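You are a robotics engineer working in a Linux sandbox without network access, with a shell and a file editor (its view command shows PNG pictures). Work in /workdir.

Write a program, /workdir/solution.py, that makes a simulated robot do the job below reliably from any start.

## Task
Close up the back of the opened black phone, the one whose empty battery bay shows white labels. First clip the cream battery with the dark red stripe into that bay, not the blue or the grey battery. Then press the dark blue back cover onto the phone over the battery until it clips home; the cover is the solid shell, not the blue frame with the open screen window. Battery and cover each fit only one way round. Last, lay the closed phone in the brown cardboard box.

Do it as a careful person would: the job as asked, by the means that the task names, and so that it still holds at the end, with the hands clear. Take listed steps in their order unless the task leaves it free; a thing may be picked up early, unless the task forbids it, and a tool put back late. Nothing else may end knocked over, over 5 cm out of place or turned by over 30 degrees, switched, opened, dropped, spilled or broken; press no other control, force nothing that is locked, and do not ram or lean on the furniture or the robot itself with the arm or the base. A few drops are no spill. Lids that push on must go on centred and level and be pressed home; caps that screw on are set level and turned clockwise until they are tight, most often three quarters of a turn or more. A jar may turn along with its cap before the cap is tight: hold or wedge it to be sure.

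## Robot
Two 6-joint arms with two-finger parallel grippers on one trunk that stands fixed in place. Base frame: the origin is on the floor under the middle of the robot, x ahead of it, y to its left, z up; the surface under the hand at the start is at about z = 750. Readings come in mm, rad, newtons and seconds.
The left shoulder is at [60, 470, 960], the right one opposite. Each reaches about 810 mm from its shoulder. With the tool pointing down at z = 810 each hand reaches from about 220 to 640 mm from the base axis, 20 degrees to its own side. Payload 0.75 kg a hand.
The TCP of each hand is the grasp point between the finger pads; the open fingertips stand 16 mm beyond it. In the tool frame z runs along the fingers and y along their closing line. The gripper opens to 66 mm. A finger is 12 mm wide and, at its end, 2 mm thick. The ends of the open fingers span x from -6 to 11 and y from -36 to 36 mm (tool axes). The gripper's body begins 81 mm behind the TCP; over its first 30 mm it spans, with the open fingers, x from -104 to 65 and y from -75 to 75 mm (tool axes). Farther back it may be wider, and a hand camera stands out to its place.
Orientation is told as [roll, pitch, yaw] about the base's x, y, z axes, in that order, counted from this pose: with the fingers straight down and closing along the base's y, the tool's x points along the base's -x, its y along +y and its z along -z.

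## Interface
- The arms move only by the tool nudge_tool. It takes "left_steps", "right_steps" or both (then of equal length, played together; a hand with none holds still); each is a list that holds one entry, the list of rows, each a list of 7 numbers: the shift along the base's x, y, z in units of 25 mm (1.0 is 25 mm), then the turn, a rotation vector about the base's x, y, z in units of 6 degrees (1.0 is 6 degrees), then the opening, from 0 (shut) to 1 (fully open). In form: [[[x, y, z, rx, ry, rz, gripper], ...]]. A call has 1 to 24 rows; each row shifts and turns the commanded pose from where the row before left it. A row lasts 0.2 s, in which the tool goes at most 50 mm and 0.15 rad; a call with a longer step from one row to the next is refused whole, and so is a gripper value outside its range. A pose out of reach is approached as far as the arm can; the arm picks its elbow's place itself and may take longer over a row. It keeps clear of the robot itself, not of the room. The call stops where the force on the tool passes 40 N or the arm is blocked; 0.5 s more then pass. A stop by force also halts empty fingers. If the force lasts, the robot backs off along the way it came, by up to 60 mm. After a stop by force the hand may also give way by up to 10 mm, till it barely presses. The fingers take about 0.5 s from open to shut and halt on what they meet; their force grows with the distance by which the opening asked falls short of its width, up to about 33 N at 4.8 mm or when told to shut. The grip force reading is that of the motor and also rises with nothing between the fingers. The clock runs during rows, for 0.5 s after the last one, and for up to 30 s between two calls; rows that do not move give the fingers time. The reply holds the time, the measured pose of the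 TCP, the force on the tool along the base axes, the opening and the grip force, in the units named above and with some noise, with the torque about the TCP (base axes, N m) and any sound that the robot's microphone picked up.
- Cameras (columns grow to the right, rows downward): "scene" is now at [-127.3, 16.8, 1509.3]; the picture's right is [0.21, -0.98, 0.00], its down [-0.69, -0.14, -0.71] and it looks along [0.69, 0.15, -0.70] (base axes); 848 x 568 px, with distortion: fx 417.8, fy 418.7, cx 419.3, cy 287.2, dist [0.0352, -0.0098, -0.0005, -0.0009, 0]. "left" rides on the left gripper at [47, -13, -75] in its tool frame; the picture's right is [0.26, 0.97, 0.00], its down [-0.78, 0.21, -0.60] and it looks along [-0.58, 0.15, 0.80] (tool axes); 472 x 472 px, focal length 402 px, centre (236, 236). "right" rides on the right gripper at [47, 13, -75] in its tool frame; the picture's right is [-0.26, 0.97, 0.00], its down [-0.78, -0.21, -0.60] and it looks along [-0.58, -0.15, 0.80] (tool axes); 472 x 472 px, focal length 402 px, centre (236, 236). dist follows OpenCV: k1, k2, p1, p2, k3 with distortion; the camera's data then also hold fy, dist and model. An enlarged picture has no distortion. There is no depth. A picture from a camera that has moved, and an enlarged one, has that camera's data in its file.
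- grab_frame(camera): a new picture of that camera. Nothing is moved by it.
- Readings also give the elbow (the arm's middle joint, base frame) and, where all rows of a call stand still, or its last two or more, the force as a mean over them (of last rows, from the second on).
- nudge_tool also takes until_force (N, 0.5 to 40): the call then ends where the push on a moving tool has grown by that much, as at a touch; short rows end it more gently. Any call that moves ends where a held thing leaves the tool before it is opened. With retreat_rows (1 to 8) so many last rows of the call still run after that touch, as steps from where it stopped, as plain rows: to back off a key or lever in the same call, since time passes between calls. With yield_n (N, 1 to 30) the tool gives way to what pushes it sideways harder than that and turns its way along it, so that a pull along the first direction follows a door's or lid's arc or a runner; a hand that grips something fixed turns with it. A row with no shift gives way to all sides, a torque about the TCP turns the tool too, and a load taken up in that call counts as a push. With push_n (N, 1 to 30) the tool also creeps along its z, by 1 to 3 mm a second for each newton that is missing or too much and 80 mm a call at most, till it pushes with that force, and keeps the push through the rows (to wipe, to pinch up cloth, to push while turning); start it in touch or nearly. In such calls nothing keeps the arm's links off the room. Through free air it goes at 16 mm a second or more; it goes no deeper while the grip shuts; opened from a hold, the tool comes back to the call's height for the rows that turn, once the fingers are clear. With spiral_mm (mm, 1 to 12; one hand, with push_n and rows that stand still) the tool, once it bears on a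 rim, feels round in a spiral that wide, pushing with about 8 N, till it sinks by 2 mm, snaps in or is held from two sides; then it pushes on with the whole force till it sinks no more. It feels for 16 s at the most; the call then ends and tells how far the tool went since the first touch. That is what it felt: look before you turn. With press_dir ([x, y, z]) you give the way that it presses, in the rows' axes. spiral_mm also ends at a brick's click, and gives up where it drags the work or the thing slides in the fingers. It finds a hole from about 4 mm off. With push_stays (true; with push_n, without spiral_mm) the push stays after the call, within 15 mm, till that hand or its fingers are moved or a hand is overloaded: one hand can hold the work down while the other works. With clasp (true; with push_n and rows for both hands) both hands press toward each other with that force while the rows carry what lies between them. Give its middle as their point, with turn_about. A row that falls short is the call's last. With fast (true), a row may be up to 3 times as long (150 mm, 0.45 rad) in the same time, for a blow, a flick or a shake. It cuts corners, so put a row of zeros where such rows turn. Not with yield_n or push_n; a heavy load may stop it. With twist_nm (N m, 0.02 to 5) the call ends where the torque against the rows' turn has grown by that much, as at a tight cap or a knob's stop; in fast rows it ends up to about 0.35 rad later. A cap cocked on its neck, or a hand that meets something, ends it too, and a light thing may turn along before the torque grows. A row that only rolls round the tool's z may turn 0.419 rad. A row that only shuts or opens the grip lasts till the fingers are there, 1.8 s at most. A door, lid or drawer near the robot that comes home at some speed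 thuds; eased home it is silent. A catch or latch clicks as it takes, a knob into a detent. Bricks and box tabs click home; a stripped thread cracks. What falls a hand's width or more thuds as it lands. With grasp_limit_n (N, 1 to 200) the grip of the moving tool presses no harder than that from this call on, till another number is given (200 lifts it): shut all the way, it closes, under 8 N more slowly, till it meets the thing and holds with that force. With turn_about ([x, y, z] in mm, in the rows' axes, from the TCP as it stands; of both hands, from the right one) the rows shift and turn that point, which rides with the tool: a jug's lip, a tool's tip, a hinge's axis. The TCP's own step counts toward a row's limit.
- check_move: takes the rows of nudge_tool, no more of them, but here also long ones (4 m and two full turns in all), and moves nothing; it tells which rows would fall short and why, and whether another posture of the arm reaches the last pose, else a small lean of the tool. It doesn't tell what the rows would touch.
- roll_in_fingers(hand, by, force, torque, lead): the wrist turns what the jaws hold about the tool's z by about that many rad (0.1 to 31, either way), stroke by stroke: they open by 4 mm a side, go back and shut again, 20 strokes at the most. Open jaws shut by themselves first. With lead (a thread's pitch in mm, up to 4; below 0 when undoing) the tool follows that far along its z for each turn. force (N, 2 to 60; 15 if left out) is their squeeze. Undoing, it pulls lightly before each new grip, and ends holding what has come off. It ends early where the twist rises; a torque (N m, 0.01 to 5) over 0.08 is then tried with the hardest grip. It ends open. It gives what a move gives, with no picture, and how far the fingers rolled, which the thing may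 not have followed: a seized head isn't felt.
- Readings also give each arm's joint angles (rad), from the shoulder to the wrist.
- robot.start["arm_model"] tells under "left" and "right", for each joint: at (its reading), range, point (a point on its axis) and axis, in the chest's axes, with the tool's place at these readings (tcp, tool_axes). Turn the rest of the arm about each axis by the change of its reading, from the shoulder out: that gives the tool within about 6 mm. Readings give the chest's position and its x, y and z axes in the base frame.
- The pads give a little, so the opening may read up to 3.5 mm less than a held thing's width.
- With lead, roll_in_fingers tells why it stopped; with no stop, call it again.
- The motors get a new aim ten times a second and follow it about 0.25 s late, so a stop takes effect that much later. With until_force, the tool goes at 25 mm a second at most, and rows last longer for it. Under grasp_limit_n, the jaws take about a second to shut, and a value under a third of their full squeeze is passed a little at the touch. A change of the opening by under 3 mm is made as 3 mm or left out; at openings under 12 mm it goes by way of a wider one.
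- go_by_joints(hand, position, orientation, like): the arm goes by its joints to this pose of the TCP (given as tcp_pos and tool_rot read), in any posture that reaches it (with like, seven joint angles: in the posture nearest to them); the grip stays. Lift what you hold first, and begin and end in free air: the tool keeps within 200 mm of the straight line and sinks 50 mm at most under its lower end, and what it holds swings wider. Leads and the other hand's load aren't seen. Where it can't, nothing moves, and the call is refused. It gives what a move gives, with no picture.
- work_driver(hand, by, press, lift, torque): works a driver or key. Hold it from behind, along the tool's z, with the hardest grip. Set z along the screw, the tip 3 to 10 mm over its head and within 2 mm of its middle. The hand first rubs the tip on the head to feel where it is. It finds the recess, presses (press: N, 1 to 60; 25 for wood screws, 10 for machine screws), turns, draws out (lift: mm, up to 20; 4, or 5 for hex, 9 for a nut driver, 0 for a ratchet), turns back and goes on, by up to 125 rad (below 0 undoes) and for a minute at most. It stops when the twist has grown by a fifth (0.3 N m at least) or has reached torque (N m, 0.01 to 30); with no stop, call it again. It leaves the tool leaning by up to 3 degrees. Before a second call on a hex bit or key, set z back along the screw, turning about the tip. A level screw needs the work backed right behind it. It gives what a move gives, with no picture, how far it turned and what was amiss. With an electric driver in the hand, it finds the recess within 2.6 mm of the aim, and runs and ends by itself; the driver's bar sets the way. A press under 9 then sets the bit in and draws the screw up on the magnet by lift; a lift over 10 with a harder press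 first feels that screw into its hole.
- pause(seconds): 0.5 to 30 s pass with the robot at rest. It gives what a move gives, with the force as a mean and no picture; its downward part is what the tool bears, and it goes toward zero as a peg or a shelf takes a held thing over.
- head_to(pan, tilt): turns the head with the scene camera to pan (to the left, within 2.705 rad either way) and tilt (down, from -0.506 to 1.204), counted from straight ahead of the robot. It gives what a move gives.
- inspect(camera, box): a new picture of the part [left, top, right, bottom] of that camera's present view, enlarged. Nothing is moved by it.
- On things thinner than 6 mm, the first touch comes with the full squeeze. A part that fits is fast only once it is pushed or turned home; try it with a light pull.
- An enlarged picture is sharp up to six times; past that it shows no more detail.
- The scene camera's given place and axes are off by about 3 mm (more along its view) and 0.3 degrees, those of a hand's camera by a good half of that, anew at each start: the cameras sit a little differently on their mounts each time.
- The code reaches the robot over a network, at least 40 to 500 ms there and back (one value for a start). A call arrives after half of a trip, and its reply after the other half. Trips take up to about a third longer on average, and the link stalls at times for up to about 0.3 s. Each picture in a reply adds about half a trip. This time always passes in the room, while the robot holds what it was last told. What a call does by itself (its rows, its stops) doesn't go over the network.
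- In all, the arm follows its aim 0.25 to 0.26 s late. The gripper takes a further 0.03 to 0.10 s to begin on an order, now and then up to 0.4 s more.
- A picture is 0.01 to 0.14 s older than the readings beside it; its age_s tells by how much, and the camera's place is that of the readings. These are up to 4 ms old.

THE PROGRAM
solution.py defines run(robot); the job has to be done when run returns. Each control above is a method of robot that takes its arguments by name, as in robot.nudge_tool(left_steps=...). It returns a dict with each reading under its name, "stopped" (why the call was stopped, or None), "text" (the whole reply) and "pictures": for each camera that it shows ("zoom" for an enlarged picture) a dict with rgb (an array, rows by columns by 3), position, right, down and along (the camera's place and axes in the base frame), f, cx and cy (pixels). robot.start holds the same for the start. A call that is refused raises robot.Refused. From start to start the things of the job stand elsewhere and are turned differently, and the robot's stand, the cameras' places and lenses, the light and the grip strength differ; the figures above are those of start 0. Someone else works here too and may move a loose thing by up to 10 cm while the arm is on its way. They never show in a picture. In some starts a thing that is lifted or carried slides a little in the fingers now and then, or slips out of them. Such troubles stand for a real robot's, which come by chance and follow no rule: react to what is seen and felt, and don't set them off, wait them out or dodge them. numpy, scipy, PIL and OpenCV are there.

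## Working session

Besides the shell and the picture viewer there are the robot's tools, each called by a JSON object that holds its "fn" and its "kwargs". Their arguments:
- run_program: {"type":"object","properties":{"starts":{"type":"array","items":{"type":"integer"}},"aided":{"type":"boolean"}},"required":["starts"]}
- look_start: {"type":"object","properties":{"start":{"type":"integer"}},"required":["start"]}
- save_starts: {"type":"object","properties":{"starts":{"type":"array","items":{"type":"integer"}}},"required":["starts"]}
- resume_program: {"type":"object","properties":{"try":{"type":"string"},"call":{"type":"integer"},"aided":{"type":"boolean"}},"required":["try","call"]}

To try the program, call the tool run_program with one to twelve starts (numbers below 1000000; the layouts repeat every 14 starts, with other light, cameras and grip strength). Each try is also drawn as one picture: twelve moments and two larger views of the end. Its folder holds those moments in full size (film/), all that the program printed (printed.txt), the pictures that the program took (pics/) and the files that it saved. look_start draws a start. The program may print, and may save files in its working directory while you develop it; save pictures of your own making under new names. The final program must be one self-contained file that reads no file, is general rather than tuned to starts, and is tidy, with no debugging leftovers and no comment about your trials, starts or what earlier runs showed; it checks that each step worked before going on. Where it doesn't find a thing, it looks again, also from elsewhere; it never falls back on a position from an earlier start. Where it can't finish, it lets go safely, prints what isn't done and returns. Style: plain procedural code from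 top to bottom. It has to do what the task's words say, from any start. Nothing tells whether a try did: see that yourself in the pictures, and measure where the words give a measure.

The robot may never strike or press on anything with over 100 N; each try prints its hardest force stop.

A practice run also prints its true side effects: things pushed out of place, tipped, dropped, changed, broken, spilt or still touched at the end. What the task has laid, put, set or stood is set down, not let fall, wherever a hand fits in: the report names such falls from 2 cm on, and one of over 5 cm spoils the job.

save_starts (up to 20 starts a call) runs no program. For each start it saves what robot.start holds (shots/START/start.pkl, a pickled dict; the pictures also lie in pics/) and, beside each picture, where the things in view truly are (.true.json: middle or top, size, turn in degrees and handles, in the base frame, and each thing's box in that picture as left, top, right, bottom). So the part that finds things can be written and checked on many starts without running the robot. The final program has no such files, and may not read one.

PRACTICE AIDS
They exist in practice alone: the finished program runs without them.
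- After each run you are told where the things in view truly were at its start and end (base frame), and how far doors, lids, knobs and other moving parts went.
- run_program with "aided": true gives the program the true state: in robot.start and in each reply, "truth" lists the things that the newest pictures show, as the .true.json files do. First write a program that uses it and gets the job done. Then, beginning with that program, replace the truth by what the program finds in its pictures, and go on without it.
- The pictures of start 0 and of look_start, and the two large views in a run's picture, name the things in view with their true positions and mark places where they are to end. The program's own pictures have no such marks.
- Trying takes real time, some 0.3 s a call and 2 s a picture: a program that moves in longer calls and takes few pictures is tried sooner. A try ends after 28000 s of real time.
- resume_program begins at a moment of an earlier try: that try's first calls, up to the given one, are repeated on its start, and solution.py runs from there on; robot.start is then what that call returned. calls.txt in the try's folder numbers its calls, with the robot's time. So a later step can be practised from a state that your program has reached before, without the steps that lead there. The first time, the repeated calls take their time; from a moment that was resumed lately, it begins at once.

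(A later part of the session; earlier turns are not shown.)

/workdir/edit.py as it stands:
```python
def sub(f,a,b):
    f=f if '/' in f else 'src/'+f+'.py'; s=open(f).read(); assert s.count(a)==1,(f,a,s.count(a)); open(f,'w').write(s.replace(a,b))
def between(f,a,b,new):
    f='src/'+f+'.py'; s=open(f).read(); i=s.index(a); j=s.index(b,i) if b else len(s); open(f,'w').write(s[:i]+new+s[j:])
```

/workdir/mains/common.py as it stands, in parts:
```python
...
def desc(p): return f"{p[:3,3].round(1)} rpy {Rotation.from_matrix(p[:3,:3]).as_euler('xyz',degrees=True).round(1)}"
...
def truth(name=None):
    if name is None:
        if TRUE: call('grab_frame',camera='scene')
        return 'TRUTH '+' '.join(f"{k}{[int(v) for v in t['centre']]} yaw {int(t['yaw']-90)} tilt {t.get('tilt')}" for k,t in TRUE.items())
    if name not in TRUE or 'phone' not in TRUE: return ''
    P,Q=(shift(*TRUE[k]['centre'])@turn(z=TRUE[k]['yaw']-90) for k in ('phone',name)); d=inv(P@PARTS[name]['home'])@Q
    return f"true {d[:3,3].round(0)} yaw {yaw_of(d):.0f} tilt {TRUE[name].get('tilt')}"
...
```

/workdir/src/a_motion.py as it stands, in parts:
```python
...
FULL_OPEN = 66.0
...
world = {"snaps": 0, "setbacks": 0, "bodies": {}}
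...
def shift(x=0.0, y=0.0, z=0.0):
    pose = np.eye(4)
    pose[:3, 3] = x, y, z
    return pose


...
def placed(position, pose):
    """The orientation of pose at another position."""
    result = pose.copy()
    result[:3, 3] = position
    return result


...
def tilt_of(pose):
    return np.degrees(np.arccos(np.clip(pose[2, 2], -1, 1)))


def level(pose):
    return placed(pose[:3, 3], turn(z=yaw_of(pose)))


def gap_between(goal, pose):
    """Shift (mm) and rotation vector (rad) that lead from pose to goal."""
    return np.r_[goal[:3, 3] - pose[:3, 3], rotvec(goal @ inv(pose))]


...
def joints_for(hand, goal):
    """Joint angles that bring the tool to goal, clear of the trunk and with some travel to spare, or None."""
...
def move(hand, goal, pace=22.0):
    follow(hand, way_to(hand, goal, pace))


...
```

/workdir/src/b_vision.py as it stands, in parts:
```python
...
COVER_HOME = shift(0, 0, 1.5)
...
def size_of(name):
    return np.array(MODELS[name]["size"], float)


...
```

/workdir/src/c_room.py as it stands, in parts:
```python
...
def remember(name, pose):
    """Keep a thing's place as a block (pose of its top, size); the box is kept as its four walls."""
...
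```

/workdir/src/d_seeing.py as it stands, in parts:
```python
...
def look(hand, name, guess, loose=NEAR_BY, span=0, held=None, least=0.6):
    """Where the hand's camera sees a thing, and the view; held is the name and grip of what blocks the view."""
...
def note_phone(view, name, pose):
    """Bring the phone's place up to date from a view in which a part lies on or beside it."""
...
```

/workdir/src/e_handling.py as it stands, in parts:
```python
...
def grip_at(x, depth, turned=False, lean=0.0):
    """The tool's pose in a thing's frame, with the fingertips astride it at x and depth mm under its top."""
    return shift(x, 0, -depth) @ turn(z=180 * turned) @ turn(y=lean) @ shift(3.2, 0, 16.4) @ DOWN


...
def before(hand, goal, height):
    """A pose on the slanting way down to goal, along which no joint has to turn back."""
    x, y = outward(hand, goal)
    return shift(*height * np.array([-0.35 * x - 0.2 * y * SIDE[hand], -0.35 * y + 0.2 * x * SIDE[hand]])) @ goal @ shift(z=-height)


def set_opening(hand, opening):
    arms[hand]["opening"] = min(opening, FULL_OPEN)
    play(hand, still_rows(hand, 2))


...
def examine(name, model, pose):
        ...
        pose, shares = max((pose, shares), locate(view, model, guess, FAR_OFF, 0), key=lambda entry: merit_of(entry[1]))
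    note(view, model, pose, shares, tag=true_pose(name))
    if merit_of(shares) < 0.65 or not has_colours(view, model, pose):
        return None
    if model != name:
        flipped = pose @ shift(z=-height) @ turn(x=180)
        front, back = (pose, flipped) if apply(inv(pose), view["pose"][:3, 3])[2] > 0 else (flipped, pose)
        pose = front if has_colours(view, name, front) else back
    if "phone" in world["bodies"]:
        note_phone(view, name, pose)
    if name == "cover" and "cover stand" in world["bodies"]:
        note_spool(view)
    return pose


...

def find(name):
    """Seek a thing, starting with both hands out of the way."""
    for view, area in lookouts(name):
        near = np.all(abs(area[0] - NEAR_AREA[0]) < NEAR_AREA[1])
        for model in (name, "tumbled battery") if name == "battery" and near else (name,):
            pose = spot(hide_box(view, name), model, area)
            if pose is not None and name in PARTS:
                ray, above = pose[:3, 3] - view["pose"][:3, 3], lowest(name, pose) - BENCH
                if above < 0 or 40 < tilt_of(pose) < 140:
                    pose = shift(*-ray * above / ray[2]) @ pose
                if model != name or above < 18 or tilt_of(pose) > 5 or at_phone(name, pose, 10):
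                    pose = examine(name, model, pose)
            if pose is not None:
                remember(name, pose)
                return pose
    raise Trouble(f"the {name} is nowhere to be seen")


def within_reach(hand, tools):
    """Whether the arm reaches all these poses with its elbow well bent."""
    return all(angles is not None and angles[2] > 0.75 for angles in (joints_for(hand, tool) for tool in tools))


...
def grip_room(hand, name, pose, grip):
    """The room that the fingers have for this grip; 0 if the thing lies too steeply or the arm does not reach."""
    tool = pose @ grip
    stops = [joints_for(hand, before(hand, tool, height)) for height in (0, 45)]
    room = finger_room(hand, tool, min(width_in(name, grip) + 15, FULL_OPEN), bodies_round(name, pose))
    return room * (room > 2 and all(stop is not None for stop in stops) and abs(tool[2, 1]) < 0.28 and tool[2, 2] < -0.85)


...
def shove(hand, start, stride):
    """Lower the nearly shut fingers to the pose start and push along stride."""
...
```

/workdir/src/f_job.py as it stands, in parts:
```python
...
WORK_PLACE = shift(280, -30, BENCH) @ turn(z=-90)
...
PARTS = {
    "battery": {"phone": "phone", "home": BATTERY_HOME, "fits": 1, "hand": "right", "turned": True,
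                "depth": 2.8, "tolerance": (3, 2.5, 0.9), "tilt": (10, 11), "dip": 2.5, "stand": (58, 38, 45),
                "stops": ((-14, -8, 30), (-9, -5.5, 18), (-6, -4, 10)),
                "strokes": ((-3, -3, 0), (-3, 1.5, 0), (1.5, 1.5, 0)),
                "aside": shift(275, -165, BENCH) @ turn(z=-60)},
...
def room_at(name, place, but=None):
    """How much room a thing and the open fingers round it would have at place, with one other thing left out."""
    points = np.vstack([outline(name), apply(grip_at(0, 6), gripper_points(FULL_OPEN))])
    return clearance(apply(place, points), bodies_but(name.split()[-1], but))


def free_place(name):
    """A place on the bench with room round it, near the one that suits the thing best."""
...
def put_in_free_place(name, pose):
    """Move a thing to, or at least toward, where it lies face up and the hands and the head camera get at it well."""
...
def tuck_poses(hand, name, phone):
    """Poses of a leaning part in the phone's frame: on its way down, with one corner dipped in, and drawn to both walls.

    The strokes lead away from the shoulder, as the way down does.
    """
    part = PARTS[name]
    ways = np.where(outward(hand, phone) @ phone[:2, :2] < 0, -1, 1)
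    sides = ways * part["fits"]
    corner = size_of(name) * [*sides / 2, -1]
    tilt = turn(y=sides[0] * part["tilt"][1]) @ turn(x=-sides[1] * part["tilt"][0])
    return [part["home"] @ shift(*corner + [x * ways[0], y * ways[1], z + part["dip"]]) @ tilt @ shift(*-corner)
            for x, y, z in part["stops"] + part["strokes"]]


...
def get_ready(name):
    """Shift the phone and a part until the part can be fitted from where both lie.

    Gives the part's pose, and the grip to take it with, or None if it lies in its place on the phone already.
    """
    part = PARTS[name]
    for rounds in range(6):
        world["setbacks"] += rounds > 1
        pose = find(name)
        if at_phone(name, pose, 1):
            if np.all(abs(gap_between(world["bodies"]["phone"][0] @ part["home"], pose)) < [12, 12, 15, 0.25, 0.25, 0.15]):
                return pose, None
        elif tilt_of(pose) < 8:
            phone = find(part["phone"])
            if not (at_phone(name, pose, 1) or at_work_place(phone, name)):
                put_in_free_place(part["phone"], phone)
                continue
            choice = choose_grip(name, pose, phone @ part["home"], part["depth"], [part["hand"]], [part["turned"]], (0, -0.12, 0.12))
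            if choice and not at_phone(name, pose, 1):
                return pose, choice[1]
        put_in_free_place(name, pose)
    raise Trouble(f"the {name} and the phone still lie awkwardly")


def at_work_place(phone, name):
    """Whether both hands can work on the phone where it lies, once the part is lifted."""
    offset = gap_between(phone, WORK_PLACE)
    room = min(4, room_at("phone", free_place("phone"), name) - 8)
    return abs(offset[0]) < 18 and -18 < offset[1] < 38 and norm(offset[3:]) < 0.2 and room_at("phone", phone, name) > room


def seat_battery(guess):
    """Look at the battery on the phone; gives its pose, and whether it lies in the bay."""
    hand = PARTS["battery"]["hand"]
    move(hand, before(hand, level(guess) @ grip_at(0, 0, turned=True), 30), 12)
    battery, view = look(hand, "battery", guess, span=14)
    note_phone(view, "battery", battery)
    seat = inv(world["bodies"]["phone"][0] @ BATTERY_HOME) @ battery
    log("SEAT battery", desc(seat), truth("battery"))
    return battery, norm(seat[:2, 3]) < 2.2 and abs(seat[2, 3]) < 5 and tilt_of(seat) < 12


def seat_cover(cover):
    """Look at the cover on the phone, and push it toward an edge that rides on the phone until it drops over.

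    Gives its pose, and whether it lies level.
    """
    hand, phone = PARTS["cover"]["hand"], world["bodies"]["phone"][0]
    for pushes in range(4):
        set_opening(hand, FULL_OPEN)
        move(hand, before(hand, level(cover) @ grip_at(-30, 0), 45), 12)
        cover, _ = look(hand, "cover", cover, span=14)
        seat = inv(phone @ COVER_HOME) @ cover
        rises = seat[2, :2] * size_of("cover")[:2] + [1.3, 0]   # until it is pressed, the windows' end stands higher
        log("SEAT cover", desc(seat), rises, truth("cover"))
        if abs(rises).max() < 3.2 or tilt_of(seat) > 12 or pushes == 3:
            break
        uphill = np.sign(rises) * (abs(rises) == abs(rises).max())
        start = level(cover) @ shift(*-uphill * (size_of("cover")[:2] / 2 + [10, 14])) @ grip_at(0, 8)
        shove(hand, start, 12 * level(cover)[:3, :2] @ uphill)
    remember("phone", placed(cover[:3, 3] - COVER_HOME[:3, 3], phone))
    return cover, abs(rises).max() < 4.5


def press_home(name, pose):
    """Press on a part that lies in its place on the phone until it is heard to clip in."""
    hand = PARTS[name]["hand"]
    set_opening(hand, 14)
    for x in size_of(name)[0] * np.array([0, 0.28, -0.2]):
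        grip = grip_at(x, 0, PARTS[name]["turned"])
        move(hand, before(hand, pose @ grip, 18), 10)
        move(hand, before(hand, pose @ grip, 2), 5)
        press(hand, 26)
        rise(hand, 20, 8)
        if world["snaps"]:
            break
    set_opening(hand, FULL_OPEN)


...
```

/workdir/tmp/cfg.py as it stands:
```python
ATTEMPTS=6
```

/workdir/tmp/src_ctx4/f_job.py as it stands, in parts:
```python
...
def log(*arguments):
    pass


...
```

```bash
cd /workdir; awk '/cannot reach/{c++} c==1' runs/056_start74/out.txt | grep -vE "press|off plan|moved|miss" | cut -c1-170 | head -30
```

```text
   TRUTH phone[273, -36, 756] yaw -89 tilt 1 battery[274, -58, 758] yaw -89 tilt 1 cover[273, -36, 759] yaw -89 tilt 1
KEPT trouble call 214
  [76] #217 cover [276.4 -40.2 762.5] rpy [ -1.3   0.7 -89.1] body:0.98 windows:0.82 
  [77] #221 cover [270.9 -41.7 764. ] rpy [  0.3   1.9 -89. ] body:0.98 windows:1.00 TRUE [273, -36] top 765 yaw -89 tilt 1
  [78] #221 plain phone [261.1 -32.  770.4] rpy [ -0.3  -0.  -80.2] body:0.55 
  [79] #221 spool [378.7  83.2 778.7] rpy [0. 0. 0.] body:0.00 
   lay out cover left [260. 185. 757.] rpy [  0.   0. -75.] [25.4  0.  11.4]
  [80] #227 cover [272.3 -43.4 764.8] rpy [  0.2   0.9 -89.7] body:0.99 windows:0.91 
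  [81] #230 cover [271.6 -43.1 765. ] rpy [  0.1   1.  -89.4] body:1.00 windows:0.85 
  [82] #232 cover [271.3 -43.  764.9] rpy [ -0.1   1.  -89.4] body:1.00 windows:0.81 
  [83] #234 cover [271.3 -42.9 764.9] rpy [ -0.3   0.8 -89.4] body:0.98 windows:0.81 
  [84] #237 cover [271.6 -43.1 765.1] rpy [  0.    1.  -89.4] body:1.00 windows:0.85 
  [85] #239 cover [271.  -43.1 764.9] rpy [ -0.    1.  -89.4] body:1.00 windows:0.80 
  [86] #241 cover [271.1 -43.  764.9] rpy [ -0.2   0.9 -89.4] body:0.99 windows:0.80 
  [87] #244 cover [271.4 -43.  765. ] rpy [  0.    1.  -89.4] body:1.00 windows:0.88 
  [88] #246 cover [271.4 -43.3 765. ] rpy [  0.1   1.  -89.4] body:1.00 windows:0.80 
  [89] #248 cover [271.1 -42.6 764.7] rpy [ -0.6   0.8 -89.4] body:0.97 windows:0.84 
  [90] #251 cover [271.6 -43.4 765.1] rpy [  0.1   1.  -89.4] body:1.00 windows:0.88 
  [91] #253 cover [271.4 -43.3 764.8] rpy [  0.    1.  -89.4] body:1.00 windows:0.81 
  [92] #255 cover [271.2 -43.  764.6] rpy [ -0.1   0.9 -89.4] body:0.99 windows:0.78 
  [93] #258 cover [271.6 -44.5 781.8] rpy [ -0.1   1.5 -89.5] body:1.00 windows:0.77 
  [94] #267 cover [266.5 184.2 753.7] rpy [ -0.3  -0.3 -75.9] body:1.00 windows:0.85 
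  [95] #271 cover [264.2 185.7 758.7] rpy [  3.5   0.8 -75.3] body:1.00 windows:0.98 TRUE [263, 188] top 757 yaw -76 tilt 0
  [96] #271 plain phone [270.2 -19.1 770.4] rpy [ -0.1  -0.1 -88.8] body:1.00 
  [97] #271 spool [352.2 146.9 779.4] rpy [ 0.2 -1.3 -0. ] body:0.61 hole:0.92 
  [98] #274 loaded phone [277.3 -38.4 757.6] rpy [ -0.8  -0.4 -88.9] battery:1.00 body:1.00 cap:1.00 stripe:1.00 
  [99] #279 loaded phone [269.3 -39.6 762.5] rpy [  0.    0.  -88.8] battery:1.00 body:1.00 cap:1.00 stripe:0.91 
  [100] #281 loaded phone [268.3 -39.4 762.8] rpy [ -0.2  -0.1 -88.9] battery:1.00 body:1.00 cap:0.82 stripe:0.91 
  [101] #283 loaded phone [267.7 -40.  762.3] rpy [ -0.2   0.  -89. ] battery:0.97 body:1.00 cap:1.00 stripe:0.98 
  [102] #285 loaded phone [267.8 -40.2 762.5] rpy [ -0.3   0.1 -89.1] battery:1.00 body:1.00 cap:1.00 stripe:1.00 
```

```bash
cd /workdir; for d in runs/04[6-9]_* runs/05*; do grep -B1 "plain phone" $d/out.txt | grep -A1 -E "\] #[0-9]+ (cover|battery|tumbled)" | awk -v d=${d#runs/} '/plain phone/{split($NF,a,":"); if (a[2]<0.8) print d, prev; if (a[2]<0.8) print "      ", $0} {prev=substr($0,1,75)}' ; done | cut -c1-120 | head -70
```

```text
048_start42   [68] #193 cover [275.4  32.4 782. ] rpy [  7.9  -3.3 -91.2] body:0.98 win
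         [69] #194 plain phone [283.9  -9.7 758.4] rpy [  0.1  -0.1 -90.9] body:0.00 
048_start42   [70] #196 cover [273.2  -0.5 776.5] rpy [  8.2  -3.5 -90.4] body:1.00 win
         [71] #197 plain phone [283.5 -10.  758.1] rpy [  0.1  -0.2 -90.9] body:0.00 
048_start47   [53] #143 cover [273.1  11.5 786.4] rpy [  8.   -3.1 -90.4] body:0.98 win
         [54] #144 plain phone [280.4 -30.6 761.2] rpy [  0.    0.2 -90.2] body:0.00 
048_start47   [55] #146 cover [271.1 -20.3 778.8] rpy [  8.3  -3.1 -89.7] body:1.00 win
         [56] #147 plain phone [279.8 -30.6 760.9] rpy [  0.1   0.3 -90.1] body:0.00 
048_start49   [44] #124 cover [265.7  10.2 785.3] rpy [  8.4  -3.3 -88.4] body:0.96 win
         [45] #125 plain phone [275.1 -29.8 760.9] rpy [  0.2  -0.1 -88.3] body:0.00 
048_start49   [46] #127 cover [266.3 -19.9 778.3] rpy [  8.4  -3.4 -88.5] body:1.00 win
         [47] #128 plain phone [274.9 -29.5 761.3] rpy [  0.   -0.1 -88.1] body:0.00 
048_start50   [47] #129 cover [276.1  20.3 784.5] rpy [  8.   -2.8 -90.3] body:0.96 win
         [48] #130 plain phone [285.5 -22.8 758.8] rpy [  0.1   0.  -90.2] body:0.00 
048_start50   [49] #132 cover [277.  -13.6 776.8] rpy [  8.3  -3.3 -90.2] body:1.00 win
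         [50] #133 plain phone [285.5 -22.8 758.7] rpy [  0.2   0.  -90.2] body:0.00 
048_start53   [48] #132 cover [273.9  18.1 790.4] rpy [  7.2  -3.3 -88.1] body:1.00 win
         [49] #133 plain phone [283.7 -21.7 763.8] rpy [ -0.3  -0.1 -88.2] body:0.00 
048_start53   [50] #135 cover [274.6 -13.  781.7] rpy [  7.9  -3.1 -88. ] body:1.00 win
         [51] #136 plain phone [283.8 -22.  763.9] rpy [ -0.3   0.  -88.3] body:0.00 
048_start55   [74] #205 cover [276.   48.  787.4] rpy [  7.7  -3.1 -88.8] body:0.93 win
         [75] #206 plain phone [286.8   9.3 761.9] rpy [ -0.    0.  -88.7] body:0.00 
048_start55   [76] #208 cover [280.1  18.8 778.9] rpy [  8.3  -3.5 -88.8] body:0.89 win
         [77] #209 plain phone [286.7   9.3 762.1] rpy [ -0.    0.  -88.7] body:0.00 
048_start57   [45] #122 cover [272.7  15.6 787.5] rpy [  7.9  -3.1 -90.7] body:0.99 win
         [46] #123 plain phone [282.2 -28.4 763.3] rpy [ -0.1   0.  -90.6] body:0.00 
048_start57   [47] #125 cover [273.6 -18.  781.3] rpy [  7.9  -2.9 -90.7] body:1.00 win
         [48] #126 plain phone [281.8 -28.3 763.5] rpy [ -0.2  -0.1 -90.7] body:0.00 
048_start58   [45] #121 cover [259.5  20.1 785.2] rpy [  8.3  -2.9 -90.5] body:0.96 win
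         [46] #122 plain phone [269.2 -22.4 758.5] rpy [  0.1  -0.1 -90. ] body:0.00 
048_start58   [47] #124 cover [261.1 -12.8 776.7] rpy [  8.4  -3.1 -90.1] body:1.00 win
         [48] #125 plain phone [269.3 -22.2 758.5] rpy [  0.2  -0.2 -90. ] body:0.00 
049_start29   [53] #154 tumbled battery [ 275.  -167.1  752.4] rpy [179.2  -1.  -60.1] 
         [54] #154 plain phone [279.2 -24.9 753.1] rpy [ -0.   -0.  -94.8] body:0.00 
049_start29   [93] #268 cover [368.8 161.2 773.3] rpy [ 33.1  -1.4 -21.3] body:0.99 win
         [94] #268 plain phone [273.5 -29.3 763.9] rpy [ -0.    0.1 -93.8] body:0.00 
049_start29   [147] #414 cover [268.6  14.4 787.9] rpy [  7.5  -3.3 -94. ] body:0.96 wi
         [148] #415 plain phone [273.8 -29.4 763.6] rpy [ -0.3   0.  -93.9] body:0.00 
049_start29   [149] #417 cover [265.6 -18.2 783.4] rpy [  8.1  -2.5 -93.8] body:1.00 wi
         [150] #418 plain phone [273.6 -29.4 763.9] rpy [ -0.2   0.1 -93.8] body:0.00 
049_start33   [81] #238 cover [266.6   4.5 785.7] rpy [  8.2  -2.8 -87. ] body:0.98 win
         [82] #239 plain phone [276.2 -36.  761.4] rpy [  0.    0.1 -86.9] body:0.00 
049_start33   [83] #241 cover [267.5 -26.9 780.3] rpy [  8.   -2.8 -87.2] body:1.00 win
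         [84] #242 plain phone [276.1 -36.5 761.4] rpy [  0.1   0.2 -86.9] body:0.00 
049_start35   [86] #256 cover [259.6  20.7 786.3] rpy [  7.9  -3.  -91.1] body:0.97 win
         [87] #257 plain phone [268.  -20.6 761.5] rpy [  0.2  -0.1 -90.7] body:0.00 
049_start35   [88] #259 cover [259.7 -11.3 779.9] rpy [  8.3  -3.1 -90.6] body:1.00 win
         [89] #260 plain phone [267.8 -20.2 761.5] rpy [  0.2  -0.1 -90.6] body:0.00 
049_start41   [66] #207 cover [268.9  49.  785. ] rpy [  8.1  -2.6 -93.3] body:0.99 win
         [67] #208 plain phone [277.2   4.7 762.4] rpy [  0.    0.1 -92.8] body:0.35 
049_start41   [91] #277 cover [269.7  14.9 782.6] rpy [  8.5  -2.6 -92.6] body:1.00 win
         [92] #278 plain phone [277.9   4.3 763. ] rpy [  0.2   0.2 -92.7] body:0.00 
049_start60   [81] #260 battery [302.4 -91.4 779.7] rpy [  7.2 -26.8 -44.6] body:0.99 c
         [82] #260 plain phone [273.6 -33.  759.4] rpy [  0.1   0.1 -91.4] body:0.65 
049_start60   [122] #370 cover [256.6   6.5 785.4] rpy [  7.9  -2.3 -90.4] body:0.99 wi
         [123] #371 plain phone [267.  -36.4 762.2] rpy [ -0.3   0.2 -90.2] body:0.10 
049_start60   [145] #434 cover [257.9   4.2 787.7] rpy [  8.1  -2.7 -90.3] body:0.95 wi
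         [146] #435 plain phone [266.9 -36.5 762.5] rpy [  0.    0.1 -90. ] body:0.00 
049_start60   [147] #437 cover [259.9 -25.8 780.8] rpy [  7.9  -3.1 -90.1] body:1.00 wi
         [148] #438 plain phone [266.7 -36.8 762.1] rpy [ -0.    0.1 -90.1] body:0.00 
050_start29   [1] #268 cover [369.  161.4 772.9] rpy [ 33.1  -1.4 -21.3] body:0.98 wind
         [2] #268 plain phone [273.5 -29.3 763.9] rpy [ -0.    0.1 -93.8] body:0.00 
050_start29   [6] #284 cover [368.  137.2 759.8] rpy [ 3.4 -2.   5.3] body:0.88 windows
         [7] #284 plain phone [273.5 -29.3 763.9] rpy [ -0.    0.1 -93.8] body:0.00 
050_start29   [21] #318 cover [268.2  13.5 789.2] rpy [  8.   -2.7 -94.3] body:1.00 win
         [22] #319 plain phone [274.  -29.5 763.7] rpy [ -0.2   0.  -94. ] body:0.00 
050_start29   [23] #321 cover [267.2 -17.6 783.4] rpy [  7.9  -3.1 -93.9] body:1.00 win
         [24] #322 plain phone [273.5 -29.3 764. ] rpy [ -0.2   0.  -93.9] body:0.00 
051_start59   [15] #113 tumbled battery [ 281.6 -132.9  748.1] rpy [179.   -0.7 -55.7] 
         [16] #113 plain phone [258.6 -27.4 749.7] rpy [   0.     0.1 -102.4] body:0.05 
```

```bash
cd /workdir; cat > /tmp/e.py <<'EOF'
from edit import *
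sub('e_handling','''    if "phone" in world["bodies"]:
        note_phone(view, name, pose)''','''    if "phone" in world["bodies"] and not (name == "cover" and at_home(name, pose)):
        note_phone(view, name, pose)''')
sub('e_handling','''def find(name):''','''def at_home(name, pose):
    """Whether a part lies about in its place on the phone."""
    offset = gap_between(world["bodies"]["phone"][0] @ PARTS[name]["home"], pose)
    return np.all(abs(offset) < [12, 12, 15, 0.25, 0.25, 0.15])


def find(name):''')
sub('e_handling','''def within_reach(hand, tools):
    """Whether the arm reaches all these poses with its elbow well bent."""
    return all(angles is not None and angles[2] > 0.75 for angles in (joints_for(hand, tool) for tool in tools))''',
'''def within_reach(hand, tools, bend=0.75):
    """Whether the arm reaches all these poses with its elbow bent by more than bend (rad)."""
    return all(angles is not None and angles[2] > bend for angles in (joints_for(hand, tool) for tool in tools))''')
sub('e_handling','''    stops = [joints_for(hand, before(hand, tool, height)) for height in (0, 45)]
''','''    reached = within_reach(hand, (tool, before(hand, tool, 45)), 0)
''')
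sub('e_handling','room > 2 and all(stop is not None for stop in stops) and','room > 2 and reached and')
sub('f_job','''            if np.all(abs(gap_between(world["bodies"]["phone"][0] @ part["home"], pose)) < [12, 12, 15, 0.25, 0.25, 0.15]):
''','''            if at_home(name, pose):
''')
sub('f_job','at_work_place(phone, name)):','at_work_place(phone, name, min(5 * rounds, 15))):')
between('f_job','def at_work_place(','def seat_battery','''def at_work_place(phone, name, slack):
    """Whether both hands can work on the phone where it lies, once the part is lifted.

    slack (mm) allows for the head camera seeing the phone somewhat off the place where a hand has just laid it.
    """
    offset = gap_between(phone, WORK_PLACE @ shift(-10))
    room = min(4, room_at("phone", free_place("phone"), name) - 8 - slack / 2)
    return np.all(abs(offset[:2]) < np.add([18, 28], slack)) and norm(offset[3:]) < 0.2 and room_at("phone", phone, name) > room


''')
sub('f_job','''    return battery, norm(seat[:2, 3]) < 2.2 and abs(seat[2, 3]) < 5 and tilt_of(seat) < 12''',
'''    return battery, norm(seat[:3, 3] / [2.2, 2.2, 5], np.inf) < (2.5 if world["snaps"] else 1) and tilt_of(seat) < 12''')
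between('f_job','''    hand, phone = PARTS["cover"]["hand"]''','def press_home','''    hand, phone = PARTS["cover"]["hand"], world["bodies"]["phone"][0]
    limit = 7 if world["snaps"] else 3.5
    for pushes in range(4):
        set_opening(hand, FULL_OPEN)
        move(hand, before(hand, level(cover) @ grip_at(-30, 0), 45), 12)
        cover, _ = look(hand, "cover", cover, span=14)
        seat = inv(phone @ COVER_HOME) @ cover
        rises = seat[2, :2] * size_of("cover")[:2] + [1.8, 0]   # until it is pressed, the windows' end stands higher
        log("SEAT cover", desc(seat), rises, truth("cover"))
        uphill = np.sign(rises) * (abs(rises) == abs(rises).max())
        start = level(cover) @ shift(*-uphill * (size_of("cover")[:2] / 2 + [10, 14])) @ grip_at(0, 8)
        reached = within_reach(hand, (start, before(hand, start, 25)), 0)
        if abs(rises).max() < limit or tilt_of(seat) > 12 or pushes == 3 or not reached:
            break
        shove(hand, start, 12 * level(cover)[:3, :2] @ uphill)
    remember("phone", placed(cover[:3, 3] - COVER_HOME[:3, 3], phone))
    return cover, abs(rises).max() < limit + 1


''')
EOF
cat edit.py; PYTHONPATH=. python3 /tmp/e.py; grep -n "def at_work_place" -A22 src/f_job.py
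```

```text
def sub(f,a,b):
    f=f if '/' in f else 'src/'+f+'.py'; s=open(f).read(); assert s.count(a)==1,(f,a,s.count(a)); open(f,'w').write(s.replace(a,b))
def between(f,a,b,new):
    f='src/'+f+'.py'; s=open(f).read(); i=s.index(a); j=s.index(b,i) if b else len(s); open(f,'w').write(s[:i]+new+s[j:])
170:def at_work_place(phone, name, slack):
171-    """Whether both hands can work on the phone where it lies, once the part is lifted.
172-
173-    slack (mm) allows for the head camera seeing the phone somewhat off the place where a hand has just laid it.
174-    """
175-    offset = gap_between(phone, WORK_PLACE @ shift(-10))
176-    room = min(4, room_at("phone", free_place("phone"), name) - 8 - slack / 2)
177-    return np.all(abs(offset[:2]) < np.add([18, 28], slack)) and norm(offset[3:]) < 0.2 and room_at("phone", phone, name) > room
178-
179-
180-def seat_battery(guess):
181-    """Look at the battery on the phone; gives its pose, and whether it lies in the bay."""
182-    hand = PARTS["battery"]["hand"]
183-    move(hand, before(hand, level(guess) @ grip_at(0, 0, turned=True), 30), 12)
184-    battery, view = look(hand, "battery", guess, span=14)
185-    note_phone(view, "battery", battery)
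186-    seat = inv(world["bodies"]["phone"][0] @ BATTERY_HOME) @ battery
187-    log("SEAT battery", desc(seat), truth("battery"))
188-    return battery, norm(seat[:3, 3] / [2.2, 2.2, 5], np.inf) < (2.5 if world["snaps"] else 1) and tilt_of(seat) < 12
189-
190-
191-def seat_cover(cover):
192-    """Look at the cover on the phone, and push it toward an edge that rides on the phone until it drops over.
```

```bash
cd /workdir; cat > /tmp/e.py <<'EOF'
from edit import *
sub('f_job','''    return battery, norm(seat[:3, 3] / [2.2, 2.2, 5], np.inf) < (2.5 if world["snaps"] else 1) and tilt_of(seat) < 12''',
'''    sideways, upward = (5, 9) if world["snaps"] else (2.2, 5)
    return battery, norm(seat[:2, 3]) < sideways and abs(seat[2, 3]) < upward and tilt_of(seat) < 12''')
sub('f_job','''    part = PARTS[name]
    for rounds in range(6):''','''    part, slack = PARTS[name], 0
    for rounds in range(6):''')
sub('f_job','name, min(5 * rounds, 15))):','name, slack)):')
sub('f_job','''                put_in_free_place(part["phone"], phone)
''','''                put_in_free_place(part["phone"], phone)
                slack += 7
''')
EOF
PYTHONPATH=. python3 /tmp/e.py; ./build.sh mains/full.py tmp/cfg.py; python3 mock.py 3 | tail -3; cat src/c_room.py
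```

```text
3  172 elbow 0.91 lay out phone right [270 -30 760 -90] [-3.2 0. 10.4] | !! Done.


# ---------------------------------------------------------------- what stands where

TRUNK = (shift(z=830), np.array([380.0, 1200, 830]))
# Points under the gripper's rail, block, camera and wrist.
GRIPPER_BODY = [[x, y, z] for x0, x1, half, z in ((-30, 30, 75, -81), (-104, -42, 27, -92), (42, 65, 26, -66), (-45, 45, 45, -190))
                for x in np.linspace(x0, x1, 6) for y in np.linspace(-half, half, half // 5)]


def remember(name, pose):
    """Keep a thing's place as a block (pose of its top, size); the box is kept as its four walls."""
    if name == "box":
        for side in (-1, 1):
            world["bodies"][f"box end {side}"] = (pose @ shift(x=97.5 * side), np.array([5.0, 170, 60]))
            world["bodies"][f"box side {side}"] = (pose @ shift(y=82.5 * side), np.array([200.0, 5, 60]))
    else:
        world["bodies"][name.split()[-1]] = (pose, size_of(name))


def remember_stand(name, pose):
    """A part that lies level well above the bench has something under it."""
    known = world["bodies"].get(f"{name} stand")
    raised = name in PARTS and lowest(name, pose) > BENCH + 20 and tilt_of(pose) < 6
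    if raised and (not known or norm((known[0] - pose)[:2, 3]) < 18):
        world["bodies"][f"{name} stand"] = (level(pose) @ shift(z=-size_of(name)[2]), np.array(PARTS[name]["stand"]))


def forget(name):
    world["bodies"].pop(name.split()[-1], None)


def bodies_but(*names):
    return [body for name, body in world["bodies"].items() if name not in names]


def lowest(name, pose):
    return apply(pose, corners_of(size_of(name)))[:, 2].min()


def upper_face(name, pose):
    """The frame of the face that is uppermost, in the thing's own frame."""
    return np.eye(4) if pose[2, 2] > 0 else shift(z=-size_of(name)[2]) @ turn(x=180)


def bodies_round(name, pose):
    """All but the thing itself and the stand that it lies on."""
    own = name.split()[-1]
    return bodies_but(own, f"{own} stand") if lowest(name, pose) > BENCH + 20 else bodies_but(own)


def column(name):
    """The space over and under a thing, as a block."""
    pose, size = world["bodies"][name]
    return shift(z=100) @ level(pose), size + [0, 0, 200]


def clearance(points, bodies):
    """The least distance of the points (the last but one axis) from these bodies; below 0 inside one.

    A body is a block, or a drum if it is as long as it is wide.
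    """
    least = np.full(np.shape(points)[:-2], 1000.0)
    for pose, size in bodies:
        offsets = abs(apply(inv(pose), points) + [0, 0, size[2] / 2])
        if size[0] == size[1]:
            offsets[..., 0], offsets[..., 1] = np.hypot(offsets[..., 0], offsets[..., 1]), 0
        beyond = offsets - size / 2
        distances = norm(np.maximum(beyond, 0), axis=-1) + np.minimum(beyond.max(axis=-1), 0)
        least = np.minimum(least, distances.min(axis=-1))
    return least


def outline(name):
    """Points round the lower edge of a thing."""
    length, width, height = size_of(name)
    return rim(-length / 2, length / 2, -width / 2, width / 2, 3, -height, 9)[:, :3]


def gripper_points(opening):
    """Points on the fingers and the gripper's body, in the tool's frame."""
    return np.array([[x, side * (opening / 2 + thickness), 16.4 - up] for up in range(0, 80, 10) for side in (-1, 1)
                     for x in (-1.7 - 0.37 * up, 3.2, 8.1 + 0.3 * up) for thickness in (0, 2.5 + 0.455 * up)] + GRIPPER_BODY)


def overhang(tool):
    """How far the gripper's body reaches out low over the back of the bench, where the tall things stand on the right."""
    x, y, z = apply(tool, GRIPPER_BODY).T
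    return max(0.0, x[z < BENCH + np.where(y < -100, 150, 65)].max(initial=0) - 380)
```

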